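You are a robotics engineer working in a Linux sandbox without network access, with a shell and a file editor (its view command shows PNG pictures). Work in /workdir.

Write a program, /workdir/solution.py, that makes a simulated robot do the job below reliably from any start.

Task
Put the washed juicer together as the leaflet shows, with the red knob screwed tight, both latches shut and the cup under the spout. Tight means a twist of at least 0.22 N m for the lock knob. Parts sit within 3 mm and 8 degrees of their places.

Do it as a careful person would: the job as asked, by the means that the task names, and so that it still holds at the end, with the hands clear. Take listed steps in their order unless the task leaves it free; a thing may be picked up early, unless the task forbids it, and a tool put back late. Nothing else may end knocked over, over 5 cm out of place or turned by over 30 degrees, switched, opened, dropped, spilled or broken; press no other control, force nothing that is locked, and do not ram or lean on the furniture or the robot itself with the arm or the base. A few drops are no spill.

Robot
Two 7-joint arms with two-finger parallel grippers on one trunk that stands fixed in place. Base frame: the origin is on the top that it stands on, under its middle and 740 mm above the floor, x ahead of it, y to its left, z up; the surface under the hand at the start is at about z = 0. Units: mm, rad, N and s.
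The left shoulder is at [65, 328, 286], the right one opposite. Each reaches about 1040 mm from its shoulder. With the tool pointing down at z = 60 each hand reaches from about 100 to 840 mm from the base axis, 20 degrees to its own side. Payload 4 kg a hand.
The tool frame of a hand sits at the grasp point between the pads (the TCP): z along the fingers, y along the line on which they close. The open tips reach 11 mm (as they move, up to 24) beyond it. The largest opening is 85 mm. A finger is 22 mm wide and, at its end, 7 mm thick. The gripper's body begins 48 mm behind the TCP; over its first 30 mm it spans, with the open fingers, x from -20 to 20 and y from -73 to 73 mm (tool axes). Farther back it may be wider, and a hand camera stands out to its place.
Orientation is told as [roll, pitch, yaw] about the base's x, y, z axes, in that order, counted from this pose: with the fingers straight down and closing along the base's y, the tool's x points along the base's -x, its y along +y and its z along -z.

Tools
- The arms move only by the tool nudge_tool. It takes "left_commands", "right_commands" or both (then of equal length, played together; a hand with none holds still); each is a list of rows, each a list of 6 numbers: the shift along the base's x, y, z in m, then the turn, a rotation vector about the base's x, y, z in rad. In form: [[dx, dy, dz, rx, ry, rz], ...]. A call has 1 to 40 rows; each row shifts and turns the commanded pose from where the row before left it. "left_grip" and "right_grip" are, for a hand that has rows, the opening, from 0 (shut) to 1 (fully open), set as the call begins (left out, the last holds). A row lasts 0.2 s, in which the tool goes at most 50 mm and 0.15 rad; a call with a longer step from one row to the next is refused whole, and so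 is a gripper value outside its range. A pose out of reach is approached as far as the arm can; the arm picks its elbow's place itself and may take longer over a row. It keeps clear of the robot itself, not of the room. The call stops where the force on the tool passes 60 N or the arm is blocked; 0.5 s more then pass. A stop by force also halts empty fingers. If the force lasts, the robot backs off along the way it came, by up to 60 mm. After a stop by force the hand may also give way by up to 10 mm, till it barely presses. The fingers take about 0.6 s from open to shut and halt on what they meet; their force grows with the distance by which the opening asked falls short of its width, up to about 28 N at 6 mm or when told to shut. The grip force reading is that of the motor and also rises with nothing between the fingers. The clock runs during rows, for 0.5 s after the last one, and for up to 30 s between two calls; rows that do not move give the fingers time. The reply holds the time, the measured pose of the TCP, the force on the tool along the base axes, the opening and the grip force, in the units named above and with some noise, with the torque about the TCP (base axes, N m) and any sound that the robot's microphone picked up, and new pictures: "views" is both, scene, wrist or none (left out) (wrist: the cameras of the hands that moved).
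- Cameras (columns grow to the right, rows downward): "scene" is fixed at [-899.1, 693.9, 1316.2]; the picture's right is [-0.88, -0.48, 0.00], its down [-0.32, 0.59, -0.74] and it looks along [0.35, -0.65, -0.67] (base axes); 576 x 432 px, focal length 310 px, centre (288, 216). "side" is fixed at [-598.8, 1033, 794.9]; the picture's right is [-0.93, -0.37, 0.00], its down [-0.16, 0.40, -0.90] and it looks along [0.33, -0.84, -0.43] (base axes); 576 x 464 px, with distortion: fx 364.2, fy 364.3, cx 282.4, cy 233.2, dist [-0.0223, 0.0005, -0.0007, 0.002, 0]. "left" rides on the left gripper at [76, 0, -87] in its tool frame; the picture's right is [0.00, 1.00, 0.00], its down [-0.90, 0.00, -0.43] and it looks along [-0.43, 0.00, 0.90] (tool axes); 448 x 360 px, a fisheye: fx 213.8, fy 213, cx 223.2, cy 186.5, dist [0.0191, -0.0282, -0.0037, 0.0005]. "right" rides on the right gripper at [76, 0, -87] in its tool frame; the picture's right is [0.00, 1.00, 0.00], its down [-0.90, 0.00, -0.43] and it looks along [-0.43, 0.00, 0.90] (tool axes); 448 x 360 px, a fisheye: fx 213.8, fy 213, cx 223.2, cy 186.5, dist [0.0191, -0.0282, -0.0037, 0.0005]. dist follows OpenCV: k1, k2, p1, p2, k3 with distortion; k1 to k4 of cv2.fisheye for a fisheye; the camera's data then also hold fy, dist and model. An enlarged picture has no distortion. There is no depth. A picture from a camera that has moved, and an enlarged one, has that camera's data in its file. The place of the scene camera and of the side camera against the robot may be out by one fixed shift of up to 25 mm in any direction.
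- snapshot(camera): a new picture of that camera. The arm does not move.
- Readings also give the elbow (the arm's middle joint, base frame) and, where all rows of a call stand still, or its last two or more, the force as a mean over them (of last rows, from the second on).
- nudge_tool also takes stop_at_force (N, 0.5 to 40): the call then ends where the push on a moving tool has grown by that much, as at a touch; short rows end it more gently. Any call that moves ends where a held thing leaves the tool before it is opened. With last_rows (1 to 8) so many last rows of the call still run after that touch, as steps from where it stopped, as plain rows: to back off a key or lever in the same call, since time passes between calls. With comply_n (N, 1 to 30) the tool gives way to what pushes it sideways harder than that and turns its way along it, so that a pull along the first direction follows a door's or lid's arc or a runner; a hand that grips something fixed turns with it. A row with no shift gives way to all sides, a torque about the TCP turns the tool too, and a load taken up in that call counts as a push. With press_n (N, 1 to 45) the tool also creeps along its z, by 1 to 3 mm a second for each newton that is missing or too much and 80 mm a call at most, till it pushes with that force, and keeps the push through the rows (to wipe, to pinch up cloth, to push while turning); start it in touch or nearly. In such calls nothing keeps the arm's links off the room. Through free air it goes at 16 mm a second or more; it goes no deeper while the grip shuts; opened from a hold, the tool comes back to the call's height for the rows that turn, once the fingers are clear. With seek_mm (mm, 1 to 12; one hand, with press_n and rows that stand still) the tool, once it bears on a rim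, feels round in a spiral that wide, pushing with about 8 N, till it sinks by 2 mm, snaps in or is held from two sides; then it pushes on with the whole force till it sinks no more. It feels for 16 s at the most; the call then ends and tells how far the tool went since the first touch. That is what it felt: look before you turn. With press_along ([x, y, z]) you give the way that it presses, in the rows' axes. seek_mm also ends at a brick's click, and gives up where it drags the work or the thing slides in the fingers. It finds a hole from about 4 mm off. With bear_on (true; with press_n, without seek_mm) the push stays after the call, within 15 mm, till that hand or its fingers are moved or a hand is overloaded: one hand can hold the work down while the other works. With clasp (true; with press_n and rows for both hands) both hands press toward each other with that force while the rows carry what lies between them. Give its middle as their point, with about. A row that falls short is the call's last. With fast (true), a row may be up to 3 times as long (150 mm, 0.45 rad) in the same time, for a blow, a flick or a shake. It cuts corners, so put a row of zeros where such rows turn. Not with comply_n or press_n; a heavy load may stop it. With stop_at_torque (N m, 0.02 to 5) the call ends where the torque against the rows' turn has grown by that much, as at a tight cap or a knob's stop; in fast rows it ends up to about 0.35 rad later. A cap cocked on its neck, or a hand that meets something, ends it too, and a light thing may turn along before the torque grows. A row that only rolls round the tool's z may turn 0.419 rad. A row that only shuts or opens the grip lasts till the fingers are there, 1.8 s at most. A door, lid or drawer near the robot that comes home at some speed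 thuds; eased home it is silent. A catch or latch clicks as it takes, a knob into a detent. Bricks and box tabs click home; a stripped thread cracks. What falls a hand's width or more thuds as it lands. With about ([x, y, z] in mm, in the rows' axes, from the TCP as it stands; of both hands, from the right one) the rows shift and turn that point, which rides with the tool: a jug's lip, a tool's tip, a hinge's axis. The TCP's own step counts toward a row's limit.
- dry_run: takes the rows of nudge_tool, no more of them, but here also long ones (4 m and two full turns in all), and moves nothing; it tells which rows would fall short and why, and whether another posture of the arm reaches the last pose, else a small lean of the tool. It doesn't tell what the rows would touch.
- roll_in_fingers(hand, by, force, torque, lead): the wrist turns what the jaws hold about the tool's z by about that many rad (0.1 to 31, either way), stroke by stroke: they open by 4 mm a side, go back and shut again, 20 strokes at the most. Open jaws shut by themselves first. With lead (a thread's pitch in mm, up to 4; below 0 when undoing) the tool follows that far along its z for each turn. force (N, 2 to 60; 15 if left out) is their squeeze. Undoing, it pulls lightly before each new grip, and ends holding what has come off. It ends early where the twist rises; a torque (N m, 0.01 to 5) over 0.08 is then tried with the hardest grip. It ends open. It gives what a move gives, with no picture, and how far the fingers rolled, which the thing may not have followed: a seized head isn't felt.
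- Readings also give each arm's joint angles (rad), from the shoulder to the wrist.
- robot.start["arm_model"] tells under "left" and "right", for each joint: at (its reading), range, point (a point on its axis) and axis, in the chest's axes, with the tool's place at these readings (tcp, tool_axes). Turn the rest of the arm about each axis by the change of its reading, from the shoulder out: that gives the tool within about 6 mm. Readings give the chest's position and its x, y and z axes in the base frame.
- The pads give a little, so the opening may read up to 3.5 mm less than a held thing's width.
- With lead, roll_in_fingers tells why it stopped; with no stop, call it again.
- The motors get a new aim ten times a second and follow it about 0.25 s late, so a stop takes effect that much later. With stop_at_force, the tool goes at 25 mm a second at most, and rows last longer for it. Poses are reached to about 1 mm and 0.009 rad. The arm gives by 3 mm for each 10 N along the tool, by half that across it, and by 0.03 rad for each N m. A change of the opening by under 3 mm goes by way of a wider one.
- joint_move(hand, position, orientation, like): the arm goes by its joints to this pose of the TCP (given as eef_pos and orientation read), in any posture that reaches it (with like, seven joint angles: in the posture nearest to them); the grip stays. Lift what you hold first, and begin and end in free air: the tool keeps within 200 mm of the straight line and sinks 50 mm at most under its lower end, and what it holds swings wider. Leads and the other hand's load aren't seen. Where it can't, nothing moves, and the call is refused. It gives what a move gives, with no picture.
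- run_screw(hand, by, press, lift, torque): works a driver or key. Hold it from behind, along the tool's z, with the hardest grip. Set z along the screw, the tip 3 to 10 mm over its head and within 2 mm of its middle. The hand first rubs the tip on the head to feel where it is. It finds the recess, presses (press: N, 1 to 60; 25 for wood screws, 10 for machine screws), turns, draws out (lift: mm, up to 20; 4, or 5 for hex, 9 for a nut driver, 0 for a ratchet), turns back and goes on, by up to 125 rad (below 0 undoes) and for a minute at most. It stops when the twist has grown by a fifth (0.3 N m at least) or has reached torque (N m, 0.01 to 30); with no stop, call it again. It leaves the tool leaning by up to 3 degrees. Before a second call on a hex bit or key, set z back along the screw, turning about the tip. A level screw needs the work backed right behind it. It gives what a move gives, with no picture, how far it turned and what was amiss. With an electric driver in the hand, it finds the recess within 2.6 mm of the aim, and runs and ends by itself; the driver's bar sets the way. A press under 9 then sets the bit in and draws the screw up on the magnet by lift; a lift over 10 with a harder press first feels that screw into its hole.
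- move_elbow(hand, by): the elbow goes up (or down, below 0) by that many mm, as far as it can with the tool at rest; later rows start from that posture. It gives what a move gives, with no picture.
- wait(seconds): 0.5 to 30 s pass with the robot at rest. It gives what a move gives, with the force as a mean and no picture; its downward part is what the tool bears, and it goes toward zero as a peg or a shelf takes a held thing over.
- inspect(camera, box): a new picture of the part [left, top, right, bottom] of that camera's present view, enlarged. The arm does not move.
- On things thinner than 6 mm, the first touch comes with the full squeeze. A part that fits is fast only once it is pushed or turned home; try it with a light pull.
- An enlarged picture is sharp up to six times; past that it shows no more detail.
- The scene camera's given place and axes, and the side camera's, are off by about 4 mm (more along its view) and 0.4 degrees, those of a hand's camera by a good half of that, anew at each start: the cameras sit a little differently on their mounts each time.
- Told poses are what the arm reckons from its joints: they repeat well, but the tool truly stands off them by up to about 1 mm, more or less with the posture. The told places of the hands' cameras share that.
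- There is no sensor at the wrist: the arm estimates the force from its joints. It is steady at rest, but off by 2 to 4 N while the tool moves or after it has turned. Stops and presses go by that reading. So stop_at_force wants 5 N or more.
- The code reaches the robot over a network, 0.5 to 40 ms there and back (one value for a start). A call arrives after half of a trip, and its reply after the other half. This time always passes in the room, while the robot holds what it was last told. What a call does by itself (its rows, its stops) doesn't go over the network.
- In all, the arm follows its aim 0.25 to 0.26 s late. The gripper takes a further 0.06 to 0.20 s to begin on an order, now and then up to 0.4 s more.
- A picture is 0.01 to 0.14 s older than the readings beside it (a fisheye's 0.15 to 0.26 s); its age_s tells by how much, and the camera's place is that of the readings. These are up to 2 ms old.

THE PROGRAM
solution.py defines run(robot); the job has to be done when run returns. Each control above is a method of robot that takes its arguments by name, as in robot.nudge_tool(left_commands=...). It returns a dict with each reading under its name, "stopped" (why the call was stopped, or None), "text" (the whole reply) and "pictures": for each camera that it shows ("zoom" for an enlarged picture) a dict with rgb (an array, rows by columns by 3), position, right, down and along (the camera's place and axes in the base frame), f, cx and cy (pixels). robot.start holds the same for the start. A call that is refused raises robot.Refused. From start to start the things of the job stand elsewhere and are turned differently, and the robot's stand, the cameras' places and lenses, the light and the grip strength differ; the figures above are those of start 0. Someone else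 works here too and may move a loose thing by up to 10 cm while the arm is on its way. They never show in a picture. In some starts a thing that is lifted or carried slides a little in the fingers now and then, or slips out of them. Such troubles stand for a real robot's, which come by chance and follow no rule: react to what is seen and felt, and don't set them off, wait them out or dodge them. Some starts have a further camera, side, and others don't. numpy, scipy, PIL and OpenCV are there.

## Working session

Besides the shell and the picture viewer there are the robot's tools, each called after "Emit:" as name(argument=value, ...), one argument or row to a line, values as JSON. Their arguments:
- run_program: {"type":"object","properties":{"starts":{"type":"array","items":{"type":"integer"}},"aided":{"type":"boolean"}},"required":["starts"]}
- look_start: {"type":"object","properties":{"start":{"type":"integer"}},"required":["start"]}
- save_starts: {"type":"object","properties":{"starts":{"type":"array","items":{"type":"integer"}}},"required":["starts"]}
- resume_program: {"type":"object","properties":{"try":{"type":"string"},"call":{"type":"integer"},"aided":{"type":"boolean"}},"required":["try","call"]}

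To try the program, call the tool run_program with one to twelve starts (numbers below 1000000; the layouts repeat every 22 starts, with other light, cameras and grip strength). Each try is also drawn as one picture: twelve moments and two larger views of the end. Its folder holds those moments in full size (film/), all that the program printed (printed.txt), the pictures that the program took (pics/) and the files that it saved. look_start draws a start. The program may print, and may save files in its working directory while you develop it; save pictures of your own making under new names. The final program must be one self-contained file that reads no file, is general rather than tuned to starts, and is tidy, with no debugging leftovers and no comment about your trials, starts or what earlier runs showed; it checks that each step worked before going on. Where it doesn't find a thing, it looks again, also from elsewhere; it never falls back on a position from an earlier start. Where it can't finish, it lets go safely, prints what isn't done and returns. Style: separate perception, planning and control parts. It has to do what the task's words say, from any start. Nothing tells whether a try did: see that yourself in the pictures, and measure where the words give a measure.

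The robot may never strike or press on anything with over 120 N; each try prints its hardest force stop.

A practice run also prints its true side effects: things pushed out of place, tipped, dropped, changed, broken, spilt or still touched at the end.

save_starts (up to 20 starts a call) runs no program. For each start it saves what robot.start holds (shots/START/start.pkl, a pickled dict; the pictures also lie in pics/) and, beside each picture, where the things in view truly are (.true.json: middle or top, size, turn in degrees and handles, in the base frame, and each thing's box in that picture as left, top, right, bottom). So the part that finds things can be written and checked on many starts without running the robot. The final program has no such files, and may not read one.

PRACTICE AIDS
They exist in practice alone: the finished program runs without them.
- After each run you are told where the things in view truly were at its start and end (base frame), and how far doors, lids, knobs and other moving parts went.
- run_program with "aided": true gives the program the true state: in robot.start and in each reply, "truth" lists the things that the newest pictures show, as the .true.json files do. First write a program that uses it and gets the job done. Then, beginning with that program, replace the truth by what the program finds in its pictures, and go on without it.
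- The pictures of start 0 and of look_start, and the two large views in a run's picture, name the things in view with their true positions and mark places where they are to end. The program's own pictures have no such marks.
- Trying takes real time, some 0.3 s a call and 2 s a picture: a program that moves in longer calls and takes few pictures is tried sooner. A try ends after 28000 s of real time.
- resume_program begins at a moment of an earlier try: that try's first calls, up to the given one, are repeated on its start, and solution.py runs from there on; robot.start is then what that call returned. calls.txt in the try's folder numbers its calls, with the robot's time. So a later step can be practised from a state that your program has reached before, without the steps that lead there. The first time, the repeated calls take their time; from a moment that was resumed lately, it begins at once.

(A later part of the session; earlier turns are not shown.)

```bash
cd /workdir; sed -n 1,360p src/f_planning.py
```

```text
from e_search import *

# ======================================================================================
# Planning, part 1: what the arms reach and what they keep clear of
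# ======================================================================================

SWIVELS = np.radians([0, 20, -20, 40, -40, 60, -60])
LEAST_MARGIN = np.array([0.1, 0.1, 0.1, 0.08, 0.1, 0.06, 0.2])
LEAST_BEND = 0.3
MAST_BALLS = np.array([(0, 0, z, 20) for z in range(120, 800, 30)] + [(30, 0, 900, 95)], float)


class Arm:
    """One arm, taken as a ball shoulder, an elbow and a ball wrist."""

    def __init__(self, start, hand):
        model = start["arm_model"][hand]
        chest = frame(start["chest position"], np.array(start["chest axes"]).T)
        self.limits = np.array(model["range"])
        carried, self.joints = chest, []
        for reading, point, axis in zip(model["at"], model["point"], model["axis"]):
            self.joints.append((apply(carried, point), unit(carried[:3, :3] @ axis)))
            carried = carried @ frame(point, rot(-reading * unit(axis))) @ shift(*-np.array(point))
        self.stretched = carried @ frame(model["tcp"], np.array(model["tool_axes"]).T)
        self.signs = np.sign([axis[1] + axis[2] for _, axis in self.joints])
        heights = [point[2] for point, _ in self.joints[1::2]] + [self.stretched[2, 3]]
        self.shoulder = np.array([*self.joints[0][0][:2], heights[0]])
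        self.upper, self.fore, self.hand = np.diff(heights)

    def forward(self, postures):
        """The tool's pose and the elbow for each row of joint angles."""
        carried = [np.eye(4)]
        for angles, (point, axis) in zip(postures.T, self.joints):
            hinge = np.tile(np.eye(4), (len(angles), 1, 1))
            hinge[:, :3, :3] = rot(np.outer(angles, axis))
            carried.append(carried[-1] @ shift(*point) @ hinge @ shift(*-point))
        return carried[-1] @ self.stretched, (carried[3] @ shift(*self.joints[3][0]))[:, :3, 3]

    def bearing(self, point):
        return math.atan2(point[1] - self.shoulder[1], point[0] - self.shoulder[0])

    def postures(self, tools):
        """Joint angles and elbows for each tool pose and each swivel of the elbow."""
        wrist = tools[:, :3, 3] - self.hand * tools[:, :3, 2] - self.shoulder
        span = np.linalg.norm(wrist, axis=1)
        line = unit(wrist)
        side = unit(np.cross(UP, line))
        lift = np.arccos(np.clip((self.upper ** 2 + span ** 2 - self.fore ** 2) / (2 * self.upper * span), -1, 1))
        outward = np.cos(SWIVELS)[:, None] * np.cross(line, side)[:, None] + np.sin(SWIVELS)[:, None] * side[:, None]
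        upper = (np.cos(lift)[:, None] * line)[:, None] + np.sin(lift)[:, None, None] * outward
        fore = unit(wrist[:, None] - self.upper * upper)
        heading = np.arctan2(line[:, 1], line[:, 0])[:, None]
        q1 = heading + wrap(np.arctan2(upper[..., 1], upper[..., 0]) - heading, math.pi)
        q2 = np.arctan2(upper[..., 0] * np.cos(q1) + upper[..., 1] * np.sin(q1), upper[..., 2])
        axes = axis_turns(2, q1) @ axis_turns(1, q2)
        fore = np.einsum("nkji,nkj->nki", axes, fore)
        q3, q4 = np.arctan2(fore[..., 1], fore[..., 0]), np.arccos(np.clip(fore[..., 2], -1, 1))
        axes = axes @ axis_turns(2, q3) @ axis_turns(1, q4)
        rest = np.swapaxes(axes, -1, -2) @ (tools[:, :3, :3] @ self.stretched[:3, :3].T)[:, None]
        q5, q7 = np.arctan2(rest[..., 1, 2], rest[..., 0, 2]), np.arctan2(rest[..., 2, 1], -rest[..., 2, 0])
        q6 = np.arccos(np.clip(rest[..., 2, 2], -1, 1))
        return np.stack([wrap(q1), q2, q3, q4, q5, q6, q7], -1) * self.signs, self.shoulder + self.upper * upper

    def balls(self, tools, elbows):
        """The upper arm, forearm and hand as rows of x, y, z and radius; six, five and seven of them."""
        wrist = tools[..., :3, 3] - self.hand * tools[..., :3, 2]
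        camera = tools[..., :3, :3] @ (62, 0, -135) + tools[..., :3, 3]
        tcp = tools[..., :3, 3]
        rows = [(self.shoulder + s * (elbows - self.shoulder), 58) for s in np.linspace(0.15, 1, 6)]
        rows += [(elbows + s * (wrist - elbows), 52) for s in np.linspace(0.2, 1, 5)]
        rows += [(wrist + s * (tcp - wrist), r) for s, r in ((0.17, 48), (0.34, 46), (0.5, 46), (0.66, 50), (0.8, 60), (0.97, 30))]
        rows += [(camera, 48)]
        return np.stack([np.concatenate([np.broadcast_to(p, elbows.shape), np.full(elbows.shape[:-1] + (1,), r)], -1)
                         for p, r in rows], -2)

    def room(self, tools, elbows, obstacles):
        """The arm's gap to the obstacles, or that of its hand to its upper arm."""
        balls = self.balls(tools, elbows).astype(np.float32)
        return np.minimum(ball_gap(balls[..., :14, :], obstacles.astype(np.float32)), ball_gap(balls[..., 11:, :], balls[..., :4, :]))

    def options(self, tools, obstacles):
        """For each tool pose and each swivel: how awkward the posture is (infinite if out of reach), and that posture."""
        angles, elbows = self.postures(tools)
        margin = np.minimum(angles - self.limits[:, 0], self.limits[:, 1] - angles) - LEAST_MARGIN
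        margin[..., 3] = np.minimum(margin[..., 3], angles[..., 3] - LEAST_BEND)
        room = self.room(tools[:, None], elbows, obstacles)
        cost = 1.5 * np.exp(-np.maximum(margin, 0) / 0.15).sum(-1) + 3 * np.exp(-np.maximum(room, 0) / 20) + 1.5 * SWIVELS ** 2
        cost[(margin < 0).any(-1) | (room < 5)] = np.inf
        return cost, angles


def ball_gap(these, those):
    """The narrowest gap between two sets of balls."""
    a, b = these[..., :, None, :], those[..., None, :, :]
    apart = np.sqrt(sum((a[..., k] - b[..., k]) ** 2 for k in range(3)))
    return (apart - a[..., 3] - b[..., 3]).min((-1, -2))


FAR_ENOUGH = 25.0


def hand_clearance(tools, opening, cloud, enough=FAR_ENOUGH):
    """For each tool pose, the distance from the hand to the nearest point of the cloud, up to `enough`."""
    poses, sizes = (array.astype(np.float32) for array in hand_boxes(round(opening)))
    corners = hand_corners(tools, opening)
    cloud = cloud[cloud[:, 2] > corners[..., 2].min() - enough]
    cloud = cloud[((cloud > corners.min((0, 1)) - enough) & (cloud < corners.max((0, 1)) + enough)).all(1)]
    out = np.full(len(tools), float(enough))
    for k, tool in enumerate(tools):
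        x, y, z = inverse(tool)[:3].astype(np.float32) @ np.vstack([cloud.T, np.ones(len(cloud), np.float32)])
        x_, y = np.abs(x), np.abs(y)
        near = (y < 76 + enough) & (z < 25 + enough) & ((x_ < 20 + enough) | ((z < enough - 70) & (x_ < 102 + enough)))
        local = np.column_stack([x[near], y[near], z[near]])
        beyond = np.abs((local - poses[:, None, :3, 3]) @ poses[:, :3, :3]) - sizes[:, None]
        outside = np.maximum(np.maximum(beyond[..., 0], beyond[..., 1]), beyond[..., 2])
        near = outside < enough
        distance = np.linalg.norm(np.maximum(beyond[near], 0), axis=-1) + np.minimum(outside[near], 0)
        out[k] = distance.min(initial=enough)
    return out


@functools.lru_cache(maxsize=None)
def box_corners(opening):
    half = np.array([apply(pose, CUBE_CORNERS * size) for pose, size in zip(*hand_boxes(opening))])
    return np.concatenate([half, half * (1, -1, 1)], 1).reshape(-1, 3)


def hand_corners(tools, opening):
    """The corners of the hand's boxes at each tool pose; the first 32 are those of the fingers."""
    tools = np.asarray(tools)
    return box_corners(round(opening)) @ np.swapaxes(tools[:, :3, :3], 1, 2) + tools[:, None, :3, 3]


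def glide(poses, step=12.0):
    """The poses with more in between, no farther apart than `step` mm or its worth in turning."""
    out = [poses[0]]
    for a, b in zip(poses, poses[1:]):
        distance, angle = gap(a, b)
        count = max(1, math.ceil(max(distance, 320 * angle) / step))
        out += [between(a, b, (k + 1) / count) for k in range(count)]
    return np.array(out)


class Scene:
    """Where things are believed to be."""

    def __init__(self, arms):
        self.arms = arms
        self.things = {"mast": (MAST, np.eye(4))}
        self.things.update({f"{hand} foot": (ARM_FOOT, shift(*arm.shoulder[:2])) for hand, arm in arms.items()})
        self.clutter = np.zeros((0, 3))
        self.table, self.wall = None, math.inf
        self.idle, self.busy = {}, None
        self.assembly = [MOTOR.name]

    def put(self, part, pose):
        self.things[part.name] = (part.shape, pose)

    def take(self, part):
        self.things.pop(part.name, None)

    def pose(self, part):
        return self.things[part.name][1] if part.name in self.things else None

    def put_latch(self, side, angle):
        name = f"latch {side}"
        self.things[name] = (LATCH, self.pose(MOTOR) @ latch_pose(side, angle))
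        self.assembly += [name] * (name not in self.assembly)

    def assembly_shape(self):
        """The juicer as built so far, in the motor unit's frame."""
        back = inverse(self.pose(MOTOR))
        return functools.reduce(Shape.__add__, (shape.moved(back @ pose) for shape, pose in map(self.things.get, self.assembly)))

    def move(self, part, pose):
        """Corrects a part's pose; the motor unit takes along what is built on it."""
        change = pose @ inverse(self.pose(part))
        for name in self.assembly if part is MOTOR else [part.name]:
            shape, old = self.things[name]
            self.things[name] = (shape, frame((change @ old)[:3, 3], rot(rotvec((change @ old)[:3, :3]))))

    def all_but(self, names):
        return [thing for name, thing in self.things.items() if name not in names]

    def solids(self, about, without):
        """The triangles of the things around a spot, but for those named."""
        return np.concatenate([shape.solid(pose) for shape, pose in self.all_but(without)
                               if np.linalg.norm(pose[:2, 3] - about[:2]) < 330] + [np.zeros((0, 3, 3))])

    def seats(self, part):
        """The poses in which the part is home."""
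        seat = self.pose(part.mate) @ part.seat
        return [upright(*seat[:3, 3], yaw_of(seat) + angle) for angle in part.turns()]

    def nearest_seat(self, part, pose):
        """The way of being home that is nearest to the pose."""
        seat = min(self.seats(part), key=lambda option: gap(option, pose)[1])
        return seat if part.period else upright(*seat[:3, 3], yaw_of(pose))

    def loose(self):
        """The parts that are not built in yet."""
        return [part for part in PARTS if part.name not in self.assembly]

    def sweep(self, part):
        """Forgets the clutter that lies where the part turns out to be."""
        outline = footprint(*self.things[part.name])
        self.clutter = self.clutter[[cv2.pointPolygonTest(outline, spot[:2].tolist(), True) < -25 for spot in self.clutter]]

    def footprints(self):
        return [footprint(*thing) for thing in self.things.values()]

    def mark_out_table(self):
        """Takes what things stand on for the table, and the back of the farthest for the wall."""
        self.table = cv2.convexHull(np.concatenate(self.footprints()))
        self.wall = float(self.table[..., 0].max()) + 4

    def is_table(self, spot, margin):
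        return cv2.pointPolygonTest(self.table, [*map(float, spot)], True) > margin

    def cloud(self, about, reach, without=None, spacing=3.0):
        """Points on everything within `reach` of the spot `about` on the table."""
        clouds = [self.clutter]
        for name, (shape, pose) in self.things.items():
            if name != without and np.linalg.norm(pose[:2, 3] - about[:2]) < reach + 250:
                clouds.append(apply(pose, shape.skin(spacing if shape not in (LEAFLET.shape, MAST, ARM_FOOT) else 8.0)))
        cloud = np.concatenate(clouds)
        return cloud[np.linalg.norm(cloud[:, :2] - about[:2], axis=1) < reach].astype(np.float32)

    def obstacles(self, hand):
        """The mast and the other arm, as balls."""
        return np.concatenate([MAST_BALLS, self.idle[other_hand(hand)]])

    def reach(self, hand, tools):
        """For each tool pose: how awkward the best posture is (infinite if there is none), and that posture."""
        tools = np.asarray(tools).reshape(-1, 4, 4)
        _, first, index = np.unique(np.round(tools.reshape(-1, 16), 2) + 0.0, axis=0, return_index=True, return_inverse=True)
        cost, angles = map(np.concatenate, zip(*(self.arms[hand].options(tools[first[k:k + 200]], self.obstacles(hand))
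                                                 for k in range(0, len(first), 200))))
        best = (index.ravel(), cost.argmin(1)[index.ravel()])
        return cost[best], angles[best]

    def posture_before(self, hand, tools):
        """The posture at the first tool pose that best serves the others too, or None."""
        cost, angles = self.arms[hand].options(np.array(tools), self.obstacles(hand))
        total = cost[0] + np.minimum(cost[1:], 30).sum(0)
        return angles[0, total.argmin()] if np.isfinite(total.min()) else None

    def room(self, tools, opening):
        """For each tool pose, how far the hand behind its fingers keeps from the table and the wall."""
        corners = hand_corners(tools, opening)[:, 32:]
        return np.minimum(corners[..., 2].min(1) - 3, self.wall - corners[..., 0].max(1))

    def clearance(self, tools, opening, cloud, enough=FAR_ENOUGH):
        return np.minimum(hand_clearance(tools, opening, cloud, enough), self.room(tools, opening))

    def rest_pose(self, hand):
        arm = self.arms[hand]
        bearing = math.copysign(1.25, arm.shoulder[1])
        return frame((*(arm.shoulder + polar(380, bearing))[:2], 380), rot((0, 0, bearing + math.pi / 2)) @ TOOL_DOWN)

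    def rest_balls(self, hand):
        tool = self.rest_pose(hand)
        return self.arms[hand].balls(tool, self.arms[hand].postures(tool[None])[1][0, 0])


class Transit:
    """A move from the tool pose `start` to `goal` that keeps `berth` clear. `load` is a cloud in the tool's frame."""

    def __init__(self, scene, hand, start, goal, opening, load, berth):
        self.scene, self.hand, self.arm = scene, hand, scene.arms[hand]
        self.ends, self.opening, self.load, self.berth = np.array([start, goal]), opening, load, berth
        self.cloud = scene.cloud(self.ends[:, :3, 3].mean(0), gap(start, goal)[0] / 2 + 450, spacing=8.0)
        self.tree = cKDTree(self.cloud)
        self.at_ends = self.clearance(self.ends)

    def clearance(self, tools):
        free = self.scene.clearance(tools, self.opening, self.cloud)
        if self.load is not None:
            points = np.array([apply(tool, self.load) for tool in tools])
            near = self.tree.query(points, distance_upper_bound=FAR_ENOUGH)[0].min(1)
            free = np.minimum(free, np.minimum(near, points[..., 2].min(1)))
        return free

    def is_free(self, tools):
        """Whether the hand keeps well clear of everything, or near the ends as clear as it is there."""
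        from_ends = np.linalg.norm(tools[:, None, :3, 3] - self.ends[:, :3, 3], axis=-1)
        needed = np.minimum((self.at_ends + 0.15 * from_ends).min(1) - 2, self.berth)
        return all((self.clearance(tools[k::5]) > needed[k::5]).all() for k in range(min(5, len(tools))))

    def way(self, posture, last_posture):
        """The shortest free way as tool poses and the postures for them, or None."""
        for tools in sorted(ways(self.arm, *self.ends, last_posture[6] - posture[6]), key=way_length):
            cost, postures = self.scene.reach(self.hand, tools[1:])
            cost[-1], postures[-1] = 0, last_posture
            usable = np.flatnonzero(np.isfinite(cost))
            if (len(usable) == len(cost) - usable[0] and usable[0] <= 3
                    and np.abs(np.diff(postures[usable, 6])).max(initial=0) < 2 and self.is_free(glide(tools, 22))):
                return list(zip(tools[1:][usable], postures[usable]))
        return None

    def runs_straight(self, start, end):
        """Whether the joints may run evenly between two pairs of tool pose and posture."""
        shares = np.linspace(0, 1, 5 + int(np.abs(end[1] - start[1]).max() / 0.06))[:, None]
        tools, elbows = self.arm.forward(start[1] + shares * (end[1] - start[1]))
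        places, chord = tools[:, :3, 3], start[0][:3, 3] + shares * (end[0][:3, 3] - start[0][:3, 3])
        places += (1 - shares) * (chord[0] - places[0]) + shares * (chord[-1] - places[-1])
        room = self.arm.room(tools, elbows, self.scene.obstacles(self.hand))
        return (np.linalg.norm(places - chord, axis=1).max() < 130 and places[:, 2].min() > chord[:, 2].min() - 25
                and room.min() > min(room[0], room[-1], 25) - 4 and self.is_free(tools))


def way_length(way):
    steps = np.diff(way[:, :3, 3], axis=0)
    return np.linalg.norm(steps, axis=1).sum() + 0.3 * np.abs(steps[:, 2]).sum()


def ways(arm, start, goal, roll):
    """Ways that swing round the arm's foot, low or high and tight or wide, while the last joint turns by `roll`."""
    ends = (start, goal)
    bearings = np.array([arm.bearing(end[:3, 3]) for end in ends])
    radii = [np.linalg.norm(end[:2, 3] - arm.shoulder[:2]) for end in ends]
    yaws = np.array([yaw_of(end[:3, :3] @ TOOL_DOWN) for end in ends])
    leans = [rotvec(rot((0, 0, -yaw)) @ end[:3, :3] @ TOOL_DOWN) for yaw, end in zip(yaws, ends)]
    expected = bearings[1] - bearings[0] - arm.signs[6] * roll
    yaws[1] = yaws[0] + expected + wrap(yaws[1] - yaws[0] - expected)
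    s = np.linspace(0, 1, 21)
    direct = [(None, 1.0)]
    raised = list(itertools.product((0, 50, 100, 170, 250), (0.2, 0.6)))
    turning = ((0, 1), (0.5, 1), (0, 0.5))
    for when, (rise, ramp), bulge, erect in itertools.product(turning, direct + raised, (0, 90, -90, 180, -180), (0, 1)):
        if rise is None:
            u, z = s, np.interp(s, (0, 1), (start[2, 3], goal[2, 3]))
        else:
            top = max(start[2, 3], goal[2, 3]) + rise
            u = np.clip((s - 0.1) / 0.8, 0, 1) if ramp < 0.5 else s
            z = np.interp(s, (0, ramp, max(ramp, 0.8), 1), (start[2, 3], top, top, goal[2, 3]))
        arch = np.sin(math.pi * u)
        places = polar(np.interp(u, (0, 1), radii) + bulge * arch ** 0.7, np.interp(u, (0, 1), bearings), z)
        lean = (leans[0] + np.outer(u, leans[1] - leans[0])) * (1 - erect * arch ** 0.7)[:, None]
        way = np.tile(np.eye(4), (len(s), 1, 1))
        way[:, :3, 3] = places + (*arm.shoulder[:2], 0)
        way[:, :3, :3] = rot(np.outer(np.interp(u, when, yaws), UP)) @ rot(lean) @ TOOL_DOWN
        yield way


# ======================================================================================
# Planning, part 2: grasps
# ======================================================================================

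PICK_LIFT = 95.0
CHANGE_OF_HANDS = 0.7
Pick = collections.namedtuple("Pick", "hand grasp opening lift")
Place = collections.namedtuple("Place", "target lead opening")
Meeting = collections.namedtuple("Meeting", "pose grasp opening release")
Move = collections.namedtuple("Move", "pick place home meeting", defaults=[None])


def tightness(clearance):
    return max(4 * math.exp(-clearance / 2.5) - 0.17, 0) if clearance > 0.7 else math.inf
```

```bash
cd /workdir; sed -n 360,700p src/f_planning.py; sed -n 256,278p src/c_models.py
```

```text
def best_opening(scene, tools, grasp, spares, around):
    """The cost and the opening with which the fingers best pass along `tools`."""
    best = (math.inf, FULL_OPENING)
    for spare in sorted({min(spare, grasp.spare) for spare in spares}, reverse=True):
        free = scene.clearance(tools[:1], grasp.width + spare, around, 11)[0] - 1
        if free > 0.7:
            free = min(free, scene.clearance(tools[1:], grasp.width + spare, around, 11).min() - 1)
        best = min(best, (tightness(min(free, spare / 2)), grasp.width + spare))
        if free > spare / 2 - 3 or free < 2 - spare / 2:
            break
    return best


def backed(tool, distances):
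    return np.array([tool @ shift(z=-distance) for distance in distances])


def way_out(tool, far):
    """The poses in which the open hand leaves a part: back along the fingers, a little or `far`, then straight up."""
    back = backed(tool, (0, 10, 25, 45) if far else (0, 6))
    return np.array([*back, *(shift(z=z) @ back[-1] for z in (8, 20, 40, 65))])


def letting_go(scene, grasp, target, lead, around):
    """The cost of bringing the hand in along `lead` and out again, and the opening to let go with."""
    tool = target @ grasp.tool
    if hand_corners([tool], grasp.width)[0, :, 2].min() < 0.7:
        return math.inf, FULL_OPENING
    cost, opening = best_opening(scene, way_out(tool, not grasp.fits), grasp, (16, 9, 5), around)
    if np.isfinite(cost) and len(lead) > 1:
        way_in = glide([shift(*offset) @ tool for offset in lead] + [tool], 18)
        cost += tightness(scene.clearance(way_in, grasp.width, around, 11).min() - 1)
    return cost, opening


def fallen_grasps(part, pose):
    """Pinches from above on a part that does not stand upright."""
    grasps = []
    for centre, closing, width, bite in part.waists:
        closing = pose[:3, :3] @ closing
        if abs(closing[2]) < 0.3:
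            grasps += pinches(apply(pose, centre), closing, width, bite, 2.0, cost=10 * closing[2] ** 2, along=closing * closing[2] - UP)
    own = apply(pose, part.shape.skin())
    return makeshift(grasp._replace(tool=inverse(pose) @ grasp.tool) for grasp in grasps
                     if hand_clearance([grasp.tool], grasp.width + 5, own, 1.0)[0] > 0.5
                     and hand_corners([grasp.tool], grasp.width)[..., 2].min() > 0.7)


def likeness(grasp, other):
    distance, angle = gap(grasp.tool, other.tool)
    return 1.3 * math.exp(-(distance / 20) ** 2 - (angle / 0.6) ** 2)


class Handling:
    """Chooses how a part is taken from where it stands and brought to a target; it shuns grasps that `failed`."""

    def __init__(self, scene, part, pose, failed=()):
        self.scene, self.part, self.pose = scene, part, pose
        self.grasps = part.grasps if is_upright(pose) else fallen_grasps(part, pose)
        self.in_part = np.array([grasp.tool for grasp in self.grasps])
        self.around = scene.cloud(pose[:3, 3], 330, without=part.name)
        self.tree = cKDTree(scene.cloud(pose[:3, 3], 280, without=part.name, spacing=8.0))
        self._picks = {}
        tools = pose @ self.in_part
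        self.lifts = np.stack([np.broadcast_to(UP, tools[:, :3, 2].shape), -tools[:, :3, 2]], 1) * PICK_LIFT
        self.pick_cost, self.pick_roll = {}, {}
        own = np.array([grasp.cost + sum(likeness(grasp, other) for other in failed) for grasp in self.grasps])
        for hand in HANDS:
            low, angles = scene.reach(hand, tools)
            above = np.repeat(tools[:, None], 2, 1)
            above[..., :3, 3] += self.lifts
            high = scene.reach(hand, above)[0].reshape(-1, 2)
            self.pick_cost[hand] = (low[:, None] + high) / 2 + own[:, None] + (0, 0.05)
            self.pick_cost[hand] += CHANGE_OF_HANDS * (hand != scene.busy)
            self.pick_roll[hand] = angles[:, 6]

    def pick(self, index, way):
        """The cost and the opening for one grasp, lifted straight up (way 0) or along the fingers."""
        if (index, way) not in self._picks:
            offsets = np.array([shift(*share * self.lifts[index, way]) for share in (0, 0.1, 0.22, 0.4, 0.65, 1)])
            tools = offsets @ self.pose @ self.in_part[index]
            cost, opening = best_opening(self.scene, tools, self.grasps[index], (24, 16, 9, 5), self.around)
            if np.isfinite(cost):
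                cost += self.scraping(offsets @ self.pose, self.tree)
            self._picks[index, way] = (cost, opening)
        return self._picks[index, way]

    def picks(self, most):
        """Up to `most` pairs of cost and Pick, cheapest first, of which no two are alike."""
        found = []
        for cost, hand, (index, way) in sorted((self.pick_cost[hand][at], hand, at) for hand in HANDS
                                               for at in zip(*np.nonzero(np.isfinite(self.pick_cost[hand])))):
            grasp = self.grasps[index]
            if len(found) < most and all(hand != pick.hand or likeness(grasp, pick.grasp) < 1 or other > cost + 1.5
                                         for other, pick in found):
                extra, opening = self.pick(index, way)
                if np.isfinite(extra):
                    found.append((cost + extra, Pick(hand, grasp, opening, self.lifts[index, way])))
        return sorted(found, key=lambda entry: entry[0])

    def scraping(self, poses, tree):
        """The cost of the part's own way, which starts at rest."""
        points = np.array([apply(pose, self.part.shape.skin(8.0)) for pose in glide(poses)])
        free = tree.query(points, distance_upper_bound=FAR_ENOUGH)[0].min(1)
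        return 0.0 if free.min() > min(free[0] - 1, 8) else tightness(free.min() - 4)

    def best(self, targets, leads, fitting=False):
        """The cheapest (cost, Pick, Place), or None.

        `leads` are (cost, shifts): the part passes those shifts from its target, in order, on its way in.
        """
        targets = np.asarray(targets)
        tools = targets[None] @ self.in_part[:, None]
        around = self.scene.cloud(targets[0, :3, 3], 380, without=self.part.name)
        entries = []
        for hand, (number, (lead_cost, lead)) in itertools.product(HANDS, enumerate(leads)):
            low, angles = self.scene.reach(hand, tools)
            high = self.scene.reach(hand, shift(*lead[0]) @ tools)[0]
            roll = np.abs(angles[:, 6].reshape(tools.shape[:2]) - self.pick_roll[hand][:, None])
            cost = (((low + high) / 2).reshape(tools.shape[:2]) + 0.04 * roll + lead_cost)[..., None] + self.pick_cost[hand][:, None]
            cost[[fitting and not grasp.fits for grasp in self.grasps]] = np.inf
            entries += [(cost[at], hand, number, *at) for at in zip(*np.nonzero(np.isfinite(cost)))]
        best, places = None, {}
        for cost, hand, number, index, which, way in sorted(entries):
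            if best is not None and cost >= best[0]:
                break
            lead, key = leads[number][1], (number, (np.round(tools[index, which], 1) + 0.0).tobytes())
            if key not in places:
                places[key] = letting_go(self.scene, self.grasps[index], targets[which], lead, around)
            cost += places[key][0]
            if np.isfinite(cost) and (best is None or cost < best[0]):
                pick_cost, opening = self.pick(index, way)
                if np.isfinite(pick_cost) and (best is None or cost + pick_cost < best[0]):
                    best = (cost + pick_cost, Pick(hand, self.grasps[index], opening, self.lifts[index, way]),
                            Place(targets[which], lead, places[key][1]))
        return best

    def relay(self, finish):
        """A move to a free spot on the table from which `finish(handling)` finds a good way home, or None."""
        best = None
        for spot in free_spots(self.scene, self.part, self.pose[:3, 3])[:5]:
            stands = [upright(*spot, 0, a) @ shift(*-self.part.middle[:2]) for a in ALL_ROUND[::2]]
            for _ in range(3):
                first = self.best(stands, [(0.0, [UP * 70])])
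                if first is None:
                    break
                second = finish(Handling(self.scene, self.part, first[2].target))
                if second is not None and (best is None or first[0] + second[0] < best[0]):
                    best = (first[0] + second[0], *first[1:])
                if not self.part.period or (second is not None and second[0] < 2.5):
                    break
                stands = [stand for stand in stands if gap(stand, first[2].target)[1] > 0.6]
            if best is not None and best[0] < 5:
                break
        return best


def free_spots(scene, part, origin, hand=None):
    """Spots on the table where a part that comes from `origin`, in that hand, could stand; the best first."""
    motor = scene.pose(MOTOR)[:2, 3]
    grid = np.stack(np.meshgrid(np.arange(120, scene.wall - 120, 15), np.arange(-900, 900, 15)), -1).reshape(-1, 2)
    cloud = scene.cloud(motor, 2000, without=part.name, spacing=8.0)
    size = np.linalg.norm(part.shape.skin(8.0)[:, :2] - part.middle[:2], axis=1).max()
    room = cKDTree(cloud[:, :2]).query(grid)[0] - size
    cost = 4 * np.exp(-room / 22) + np.linalg.norm(grid - (motor + origin[:2]) / 2, axis=1) / 400
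    nearest = min(HANDS, key=lambda name: np.linalg.norm(motor - scene.arms[name].shoulder[:2]))
    for name, arm in scene.arms.items():
        distance = np.linalg.norm(grid - arm.shoulder[:2], axis=1)
        awkward = np.maximum(np.maximum(330 - distance, distance - 580), 0) / 40
        cost += awkward if name in (nearest, hand) else 0.15 * np.minimum(awkward, 6)
    spots = []
    for k in np.argsort(cost):
        if room[k] > 15 and scene.is_table(grid[k], 0.7 * size) and all(np.linalg.norm(grid[k] - spot) > 110 for spot in spots):
            spots.append(grid[k])
            if len(spots) == 6:
                break
    return spots


RELAY_COST = 2.5


def plan_step(scene, part, failed=()):
    """The next Move of a part on its way home, or None."""
    if not is_upright(scene.pose(part)):
        return plan_righting(scene, part, failed)
    motor = scene.pose(MOTOR)
    seats = scene.seats(part)
    leads = [(0.0, [UP * part.hover])]
    if part is DRAWER:
        leads = [((70 - run) / 40, [(0, -run, part.hover), (0, -run, 2.5)]) for run in (70, 45, 25, 8)]
    if part is TIP:
        leads = [(0.0, [(31, 0, part.hover), (31, 0, 0)])]
    leads = [(cost, np.array(shifts, float) @ motor[:3, :3].T) for cost, shifts in leads]
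    if part is DRAWER:
        others = Scene(scene.arms)
        others.things = {name: thing for name, thing in scene.things.items() if name not in (MOTOR.name, part.name)}
        tree = cKDTree(others.cloud(motor[:3, 3], 450, spacing=8.0))
        leads = [(cost, lead) for cost, lead in leads[:-1]
                 if tree.query([apply(pose, part.shape.skin(8.0)) for pose in glide([shift(*s) @ seats[0] for s in lead] + seats)]
                               )[0].min() > 9] + leads[-1:]

    def finish(handling):
        return handling.best(seats, leads, fitting=True)

    handling = Handling(scene, part, scene.pose(part), failed)
    direct = finish(handling)
    if direct is None or direct[0] > RELAY_COST + 2:
        relay = handling.relay(finish)
        if relay is not None and (direct is None or relay[0] + RELAY_COST < direct[0]):
            return Move(*relay[1:], False)
    return None if direct is None else Move(*direct[1:], True)


def plan_set_down(scene, hand, origin, part, grasp):
    """Where a hand that comes from `origin` can put the part down, upright if the grasp allows; a Place or None."""
    attitude = frame(rotation=np.eye(3) if grasp.tool[2, 2] < -0.5 else TOOL_DOWN @ grasp.tool[:3, :3].T)
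    lowest = apply(attitude, part.shape.triangles)[..., 2].min()
    attitude[:3, 3] = -np.r_[apply(attitude, part.middle)[:2], lowest]
    for spot in free_spots(scene, part, origin, hand):
        stands = np.array([upright(*spot, 0, a) @ attitude for a in ALL_ROUND])
        cost = scene.reach(hand, stands @ grasp.tool)[0] + scene.reach(hand, shift(z=70) @ stands @ grasp.tool)[0]
        around = scene.cloud(spot, 330, without=part.name)
        for k in np.argsort(cost)[:min(8, np.isfinite(cost).sum())]:
            tight, opening = letting_go(scene, grasp, stands[k], [UP * 70], around)
            if np.isfinite(tight):
                return Place(stands[k], [UP * 70], opening)
    return None


MEETING_SPOTS = ((400, 0, 400), (480, 0, 430))
ATTITUDES = Rotation.random(500, random_state=1).as_matrix()
HAND_OVER_RUN = 90.0


def interlocks(part, given):
    """The grasps with which a second hand can take the part from a hand that holds it by `given`, with their costs."""
    run, release = (0, 10, 25, 50), given.width + min(given.spare, 12)
    giver = apply(given.tool, hand_shape(round(given.width)).skin())
    giver, found = giver[np.linalg.norm(giver - part.middle, axis=1) < 230], []
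    for grasp in sorted(part.grasps, key=lambda grasp: grasp.cost + 3 * (not grasp.fits)):
        free = hand_clearance([grasp.tool], grasp.width, giver, 15)[0]
        if free > 2.5 and len(found) < 12:
            opening = grasp.width + min(grasp.spare, 16)
            taker = apply(grasp.tool, hand_shape(round(grasp.width)).skin())
            free = min(free, hand_clearance(backed(grasp.tool, run), opening, giver, 15).min(),
                       hand_clearance(backed(given.tool, run), release, taker, 15).min())
            if free > 2.5:
                found.append((grasp.cost + tightness(free / 2), Meeting(None, grasp, opening, release)))
    return sorted(found, key=lambda entry: entry[0])


def meeting_pose(scene, giver, given, taken):
    """The cost and the pose of a part in the air at which both hands reach it, or None."""
    taker = other_hand(giver)
    poses = np.array([frame(spot, attitude) for spot in MEETING_SPOTS for attitude in ATTITUDES]) @ shift(*-given.tool[:3, 3])
    poses = poses[np.maximum((poses @ given.tool)[:, 2, 2], (poses @ taken.tool)[:, 2, 2]) < 0.3]
    if not len(poses):
        return None
    cost, postures = scene.reach(giver, poses @ given.tool)
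    cost = cost + scene.reach(taker, poses @ taken.tool)[0]
    best = None
    for k in np.argsort(cost)[:min(12, np.isfinite(cost).sum())]:
        tool, elbow = scene.arms[giver].forward(postures[k:k + 1])
        obstacles = np.concatenate([MAST_BALLS, scene.arms[giver].balls(tool[0], elbow[0])])
        run = backed(poses[k] @ taken.tool, (0, HAND_OVER_RUN))
        total = (cost[k] + scene.arms[taker].options(run, obstacles)[0].sum(0).min()
                 + scene.reach(giver, backed(tool[0], [HAND_OVER_RUN]))[0][0])
        if np.isfinite(total) and (best is None or total < best[0]):
            best = (total / 3, poses[k])
    return best


def plan_righting(scene, part, failed):
    """A Move that stands a fallen part up: one hand lifts it as it lies, the other takes it over by its top."""
    pose, best = scene.pose(part), (math.inf, None)
    if not fallen_grasps(part, pose):
        return None
    for cost, pick in Handling(scene, part, pose, failed).picks(10):
        for more, meeting in interlocks(part, pick.grasp)[:4] if cost < best[0] - 1 else []:
            found = meeting_pose(scene, pick.hand, pick.grasp, meeting.grasp)
            if found is not None and cost + more + found[0] < best[0]:
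                place = plan_set_down(scene, other_hand(pick.hand), found[1][:3, 3], part, meeting.grasp)
                if place is not None:
                    best = (cost + more + found[0], Move(pick, place, False, meeting._replace(pose=found[1])))
    return best[1]


def plan_latch(scene, side):
    """The hand and the poses of its shut fingers, in the motor unit's frame, that push a latch home; or None."""
    motor, options = scene.pose(MOTOR), []
    outward, lengthwise = side * motor[:3, 0], motor[:3, 1]
    heads = np.array([apply(motor @ latch_pose(side, angle), LATCH_HEAD) for angle in np.linspace(LATCH_OPEN, -0.02, 8)])
    heads = np.vstack([heads[0] + 9 * outward, heads])
    around = scene.cloud(heads[0], 330, without=f"latch {side}")
    for flip, lean, sway in itertools.product((1, -1), np.radians([0, 12, -12, 25]), np.radians([0, 15, -15, 30, -30])):
        axes = rot(sway * outward) @ rot(lean * side * lengthwise) @ tool_frame((0, 0, 0), -UP, flip * lengthwise)[:3, :3]
        offset = axes @ (math.copysign(PAD_HALF_WIDTH, axes[:, 0] @ outward), 0, 13 - finger_reach(0))
        tools = np.array([frame(head + offset, axes) for head in heads])
        way = np.concatenate([[shift(z=60) @ tools[0]], tools[::3], [shift(z=60) @ tools[-1]]])
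        fixed = tightness(scene.clearance(way, 0, around).min() - 2) + (lean / 0.4) ** 2 + (sway / 0.4) ** 2
        options += [(fixed + scene.reach(hand, way)[0].mean() + CHANGE_OF_HANDS * (hand != scene.busy), hand, tools)
                    for hand in HANDS]
    cost, hand, tools = min(options, key=lambda option: option[0])
    return (hand, inverse(motor) @ tools) if np.isfinite(cost) else None


# ======================================================================================
# Planning, part 3: where to look from
# ======================================================================================


def station(x, y, yaw=math.pi / 2):
    """A tool pose high over the table whose camera looks down on the spot; it leans to see far to the side."""
    lean = np.clip(abs(y) - 760, 0, 160) / 600 * math.copysign(1, y)
    return frame((x, y, 400), rot((lean, 0, 0)) @ rot(UP * yaw) @ TOOL_DOWN)


def survey_rounds(near=None):
    """Lists of stations, each to be used if those before left something unfound."""
    rounds = [[station(310, y) for y in (700, 460, 220, -20, -260, -500, -740, -900)],
              [station(250, y, 1.1) for y in (-880, -620, -380, -140, 140, 340, 580, 860)],
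              [station(430, y, 2.0) for y in (700, 440, 180, -80, -340, -600)]]
    if near is not None:
        x, y = np.clip(near[0], 290, 380), np.clip(near[1], -780, 700)
        rounds.insert(0, [station(x, y + aside) for aside in (160, -90)])
    return rounds
              key=lambda x, y, z: np.hypot(x, y) < 16)
KNOB = Part("lock knob", knob_shape(),
            across(13, 28, 9, 3, leans=LEANS[:1]) + makeshift(across(13, 28, 9, 3, leans=LEANS[1:])),
            MOTOR, (0, 0, 130), period=0, hover=42, mouth=7, thread=7.5, push=5, waists=waist(8, 28, 5), twins=[FLIP],
            tint=RED)
COVER = Part("cover", cover_shape(), across(54, 58.2, 9, 43, angles=np.radians([75, 90, 105])),
             BOWL, (0, 0, 39), hover=42, mouth=8, tint=None)
DISH = Part("feed dish", Shape.lathe([(30.6, 0), (30.6, 11), (52, 14.4), (55.1, 30), (52.5, 30), (49.8, 18),
                                      (27.3, 15.4), (27.3, 0)], hollow=True),
            [g for a in ALL_ROUND for g in pinches(polar(52.7, a, 25), polar(1, a, -0.2), 2.6, 6, 19.5,
                                                   along=-polar(0.2, a, 1), leans=LEANS[:7])],
            COVER, (0, 0, 64), period=0, hover=34, mouth=17, push=0, waists=waist(5, 61.2, 4), tint=GREEN)
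PUSHER = Part("pusher", Shape.lathe([(19.5, 0), (22.1, 3), (22.1, 52), (28.9, 52), (28.9, 56.8), (14, 56.8), (14, 83), (11, 86)]),
              across(71, 28, 10, 59), COVER, (0, 0, 28), period=0, hover=85, mouth=56, push=8,
              waists=waist(32, 44.2, 8) + waist(14, 44.2, 8))
PARTS = (DRAWER, CUP, BOWL, TIP, COLLAR, COUPLING, BASKET, KNOB, COVER, DISH, PUSHER)
LEAFLET = Part("leaflet", Shape.prism([(-96.5, 0), (96.5, 0), (96.5, 265)], -210, 210)
               .moved(frame(rotation=[[0, 0, 1], [1, 0, 0], [0, 1, 0]]))
               .showing(lambda x, y, z: np.abs(z - (y + 96.5) * 265 / 193) < 1), tint=None)

LATCH = (Shape.box((-0.3, 3.3), (-12.6, 12.6), (0, 104)) + Shape.pebble((-2.6, 0, 105.7), (13.2, 26, 9), 1.5)
         + Shape.pebble((7, 0, 107), (8, 26, 6.2), 1.5))
LATCH_HEAD = (10.8, 0, 109)
```

```bash
cd /workdir; cat src/d_vision.py; grep -n "^def \|^class \|^[A-Z_]* =" src/a_geometry.py src/b_shapes.py | cut -c1-160
```

```text
from c_models import *

# ======================================================================================
# Perception, part 1: pictures, and fitting a shape's edges to them
# ======================================================================================

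FAINT_EDGE = 0.07


def camera_pose(picture):
    axes = np.column_stack([picture["right"], picture["down"], picture["along"]])
    u, _, vt = np.linalg.svd(axes)
    return frame(picture["position"], u @ vt)


class View:
    """An enlarged picture, which has no distortion, with the place of its camera."""

    def __init__(self, picture, mount=None, blockers=None):
        self.rgb = np.asarray(picture["rgb"])
        self.f, self.centre = float(picture["f"]), np.array([picture["cx"], picture["cy"]], float)
        self.told = camera_pose(picture)
        self.mount = np.eye(4) if mount is None else mount
        self.blockers = np.zeros((0, 3, 3)) if blockers is None else blockers
        self.size = np.array(self.rgb.shape[1::-1])

    @property
    @functools.lru_cache(maxsize=6)
    def tone(self):
        return cv2.GaussianBlur(np.sqrt(self.rgb.astype(np.float32) + 8), (0, 0), 0.7)

    @property
    def pose(self):
        return self.told @ self.mount

    @property
    def eye(self):
        return self.pose[:3, 3]

    def local(self, points):
        return apply(inverse(self.pose), points)

    def pixels(self, local):
        return self.f * local[..., :2] / np.maximum(local[..., 2:], 1e-3) + self.centre

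    def project(self, points):
        return self.pixels(self.local(points))

    def inside(self, pixels, margin=3):
        return ((pixels > margin) & (pixels < self.size - 1 - margin)).all(-1)

    def scale(self, point):
        """Millimetres to a pixel at that point."""
        return max(self.local(point)[2], 20.0) / self.f

    def hidden(self, points, triangles, slack=0.8):
        """Which points lie behind any of the triangles or behind the hand."""
        faces = self.local(np.concatenate([triangles, self.blockers]))
        faces = faces[(faces[..., 2] > 1).all(1)]
        local = self.local(points)
        out = np.zeros(len(points), bool)
        if not len(faces) or not len(points):
            return out
        corner, spot = self.pixels(faces), self.pixels(local)
        side = np.roll(corner, -1, 1) - corner
        area = side[:, 0, 0] * side[:, 1, 1] - side[:, 0, 1] * side[:, 1, 0]
        low, high = corner.min(1), corner.max(1)
        keep = (area < -1e-6) & (low < spot.max(0)).all(1) & (high > spot.min(0)).all(1)
        corner, side, area, low, high, faces = (a[keep] for a in (corner, side, area, low, high, faces))
        x, y = spot[:, :1], spot[:, 1:]
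        p, t = np.nonzero((x >= low[:, 0]) & (x <= high[:, 0]) & (y >= low[:, 1]) & (y <= high[:, 1]))
        offset = spot[p, None] - corner[t]
        share = (side[t, :, 0] * offset[..., 1] - side[t, :, 1] * offset[..., 0]) / area[t, None]
        depth = 1 / np.maximum((share / faces[t][:, [2, 0, 1], 2]).sum(1), 1e-9)
        out[p[(share >= 0).all(1) & (depth < local[p, 2] - slack)]] = True
        return out

    def covered(self, triangles):
        """1 for each pixel that any of the triangles covers, else 0."""
        faces = self.local(triangles)
        corners = self.pixels(faces[(faces[..., 2] > 5).all(1)])
        corners = corners[(corners.max(1) > 0).all(1) & (corners.min(1) < self.size).all(1)]
        mask = np.zeros(self.size[::-1], np.uint8)
        for corner in np.round(corners).astype(np.int32):
            cv2.fillConvexPoly(mask, corner, 1)
        return mask

    def tint(self, triangles):
        """How much redder than green, and how much greener than blue, the triangles look; None if unseen."""
        depth = cv2.distanceTransform(self.covered(triangles), cv2.DIST_L2, 3) * (1 - self.covered(self.blockers))
        if not depth.any():
            return None
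        colour = np.median(self.rgb[depth > min(2, 0.6 * depth.max())], axis=0)
        return -np.diff(colour) / (colour.sum() + 10)

    @functools.lru_cache(maxsize=14)
    def field(self, blur):
        """Edge direction as a doubled angle, with a length of 1 on a clear edge and 0 on a plain face."""
        if blur:
            return cv2.GaussianBlur(self.field(0), (0, 0), blur) * math.sqrt(1 + blur * blur / 2.5)
        gx, gy = (cv2.Sobel(self.tone, cv2.CV_32F, *order, scale=1 / 8) for order in ((1, 0), (0, 1)))
        xx, yy, xy = (gx * gx).mean(2), (gy * gy).mean(2), (gx * gy).mean(2)
        return np.dstack([xx - yy, 2 * xy]) / (xx + yy + FAINT_EDGE ** 2)[..., None]


def lookup(image, pixels):
    """The image at fractional pixels, zero outside it."""
    flat = np.ascontiguousarray(pixels.reshape(-1, 2), np.float32)
    flat = np.concatenate([flat, np.zeros((-len(flat) % 1024 or 1024, 2), np.float32)]).reshape(-1, 1024, 2)
    values = cv2.remap(image, flat, None, cv2.INTER_LINEAR)
    return values.reshape(-1, *image.shape[2:])[:pixels.size // 2].reshape(pixels.shape[:-1] + image.shape[2:])


class Trace:
    """Points on those edges of a shape that one view should show, in the shape's own frame."""

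    def __init__(self, view, shape, pose, others=None, step=4.0, most=700):
        self.view = view
        index = shape.outline(apply(inverse(pose), view.eye))
        local = view.local(apply(pose, shape.edges[index]))
        ahead = (local[..., 2] > 5).all(1)
        index, ends = index[ahead], view.pixels(local[ahead])
        length = np.linalg.norm(ends[:, 1] - ends[:, 0], axis=1)
        total = np.r_[0, np.cumsum(length)]
        at = np.arange(0.5, total[-1], step)
        which = np.searchsorted(total, at) - 1
        edge, share = index[which], (at - total[which]) / length[which]
        along = shape.edges[edge, 1] - shape.edges[edge, 0]
        points = shape.edges[edge, 0] + share[:, None] * along
        keep = np.flatnonzero(view.inside(view.project(apply(pose, points))))
        keep = keep[::len(keep) // (2 * most) + 1]
        self.framed = len(keep)
        solid = shape.solid(pose)
        keep = keep[~view.hidden(apply(pose, points[keep]), solid if others is None else np.concatenate([solid, others]))]
        self.edge, self.share = edge[keep], share[keep]
        self.points, self.along = points[keep], unit(along[keep])

    def __len__(self):
        return len(self.points)

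    def drawn(self, poses):
        """Camera coordinates, pixels and edge normals of the points, for one pose or many."""
        relative = inverse(self.view.pose) @ poses
        turned = np.swapaxes(relative[..., :3, :3], -1, -2)
        local, along = self.points @ turned + relative[..., None, :3, 3], self.along @ turned
        tangent = unit(along[..., :2] * local[..., 2:] - local[..., :2] * along[..., 2:])
        return local, self.view.pixels(local), tangent[..., ::-1] * (1, -1)

    def response(self, poses, blur=0):
        """How well the picture bears out each point: 1 on an edge that runs its way."""
        _, pixels, normal = self.drawn(poses)
        field = lookup(self.view.field(blur), pixels)
        x, y = normal[..., 0], normal[..., 1]
        return field[..., 0] * (x * x - y * y) + field[..., 1] * 2 * x * y

    def measure(self, pose, reach):
        """For each point: how far off the picture's edge lies along its normal, and how plain it is."""
        local, pixels, normal = self.drawn(pose)
        count = int(math.ceil(reach)) + 2
        steps = np.arange(-count, count + 1)
        sideways = np.array([-1.5, 0, 1.5])[:, None, None] * (normal[:, ::-1] * (1, -1))[:, None, None]
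        line = pixels[:, None, None] + steps[:, None] * normal[:, None, None] + sideways
        profile = lookup(self.view.tone, np.clip(line, 0, self.view.size - 1)).mean(1)
        slope = np.sqrt(((profile[:, 2:] - profile[:, :-2]) ** 2).mean(2)) / 2
        before, here, after = slope[:, :-2], slope[:, 1:-1], slope[:, 2:]
        where = steps[2:-2] + 0.5 * (before - after) / np.minimum(before - 2 * here + after, -1e-6)
        plain = here ** 2 / (here ** 2 + 0.06 ** 2)
        merit = ((here >= before) & (here > after)) * plain * here ** 0.3 * np.exp(-1.2 * np.minimum((where / reach) ** 2, 9))
        best = (np.arange(len(self)), merit.argmax(1))
        found = merit[best] > 1e-3
        return local, normal, np.where(found, where[best], 0), plain[best] * found

    def support(self, pose, within=1.3):
        """For each point, 0 to 1: whether an edge of its direction lies right there."""
        _, _, offset, plain = self.measure(pose, 2.0)
        return (np.abs(offset) < within) * np.clip(self.response(pose) * 2, 0, 1) * (plain > 0.15)


def twist(vector):
    return frame(vector[:3], rot(vector[3:]))


def fit(views, shape, pose, loose, others=None, reaches=(5, 3, 2, 1.5), about=None, mount_loose=None, step=4.0):
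    """Moves `pose` till the shape's edges lie on those of the views.

    `loose` tells how far the pose may be out, as three shifts and three turns in the frame `about`.
    With `mount_loose` the camera's seat on the hand, which the views share, is corrected as well.
    """
    about = pose if about is None else about
    held = inverse(about) @ pose
    spread = np.maximum(np.r_[loose, np.zeros(6) if mount_loose is None else mount_loose], 1e-6)
    state, mount = np.zeros(12), views[0].mount.copy()
    for reach in reaches:
        traces = [t for t in (Trace(v, shape, pose, others, step) for v in views) if len(t)]
        if not traces:
            break
        for _ in range(2):
            rows, offsets, weights = [], [], []
            base = about @ twist(state[:6])
            for trace in traces:
                local, normal, offset, plain = trace.measure(pose, reach)
                depth = local[:, 2:]
                pull = trace.view.f / depth * np.hstack([normal, -(normal * local[:, :2] / depth).sum(1, keepdims=True)])
                own = pull @ (inverse(trace.view.pose) @ base)[:3, :3]
                rows.append(np.hstack([own, np.cross(apply(held, trace.points), own), -pull, -np.cross(local, pull)]))
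                offsets.append(offset)
                weights.append(plain)
            rows, offsets, weights = np.vstack(rows) * spread, np.concatenate(offsets), np.concatenate(weights)
            change = np.zeros(12)
            for width in (reach, reach * 0.6, reach * 0.4):
                weight = weights / (1 + ((offsets - rows @ change) / width) ** 2) ** 2 * 0.5
                change = np.linalg.solve((rows.T * weight) @ rows + np.eye(12), (rows.T * weight) @ offsets - state / spread)
            state += change * spread
            pose = about @ twist(state[:6]) @ held
            if mount_loose is not None:
                views[0].mount[:] = mount @ twist(state[6:])
    return pose


def agreement(views, shape, pose, others=None):
    """The share of the shape's visible edges that the views bear out, and how many points tell so."""
    traces = [t for t in (Trace(v, shape, pose, others) for v in views) if len(t)]
    votes = np.concatenate([t.support(pose) for t in traces] + [np.zeros(0)])
    return (float(votes.mean()) if len(votes) else 0.0), len(votes)
src/a_geometry.py:16:HANDS = ("left", "right")
src/a_geometry.py:17:TOOL_DOWN = np.diag([-1.0, 1.0, -1.0])
src/a_geometry.py:18:UP = np.array([0.0, 0.0, 1.0])
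src/a_geometry.py:19:CUBE_CORNERS = np.array(list(itertools.product((-1, 1), repeat=3)), float)
src/a_geometry.py:22:def other_hand(name):
src/a_geometry.py:26:def unit(v):
src/a_geometry.py:31:def wrap(angle, period=2 * math.pi):
src/a_geometry.py:35:def rot(vector):
src/a_geometry.py:39:def rotvec(matrix):
src/a_geometry.py:43:def axis_turns(axis, angles):
src/a_geometry.py:50:def frame(position=(0, 0, 0), rotation=None):
src/a_geometry.py:58:def shift(x=0.0, y=0.0, z=0.0):
src/a_geometry.py:62:def turn(x=0.0, y=0.0, z=0.0):
src/a_geometry.py:66:def upright(x, y, z=0.0, yaw=0.0):
src/a_geometry.py:70:def inverse(pose):
src/a_geometry.py:74:def apply(pose, points):
src/a_geometry.py:78:def yaw_of(pose):
src/a_geometry.py:82:def tilt_of(pose):
src/a_geometry.py:86:def is_upright(pose):
src/a_geometry.py:90:def gap(a, b):
src/a_geometry.py:95:def slid(before, after):
src/a_geometry.py:100:def between(a, b, share):
src/a_geometry.py:105:def tool_frame(position, along, closing):
src/a_geometry.py:112:def polar(radius, angle, z=0.0):
src/b_shapes.py:7:SIDES = 48
src/b_shapes.py:10:def stadium(radius, length=0.0):
src/b_shapes.py:18:def hexagon(flats, corners=6):
src/b_shapes.py:24:def rounded(half_x, half_y, radius):
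src/b_shapes.py:31:def ring(outline, z):
src/b_shapes.py:35:def cap(points):
src/b_shapes.py:52:def ball_triangles(balls):
src/b_shapes.py:60:class Shape:
```

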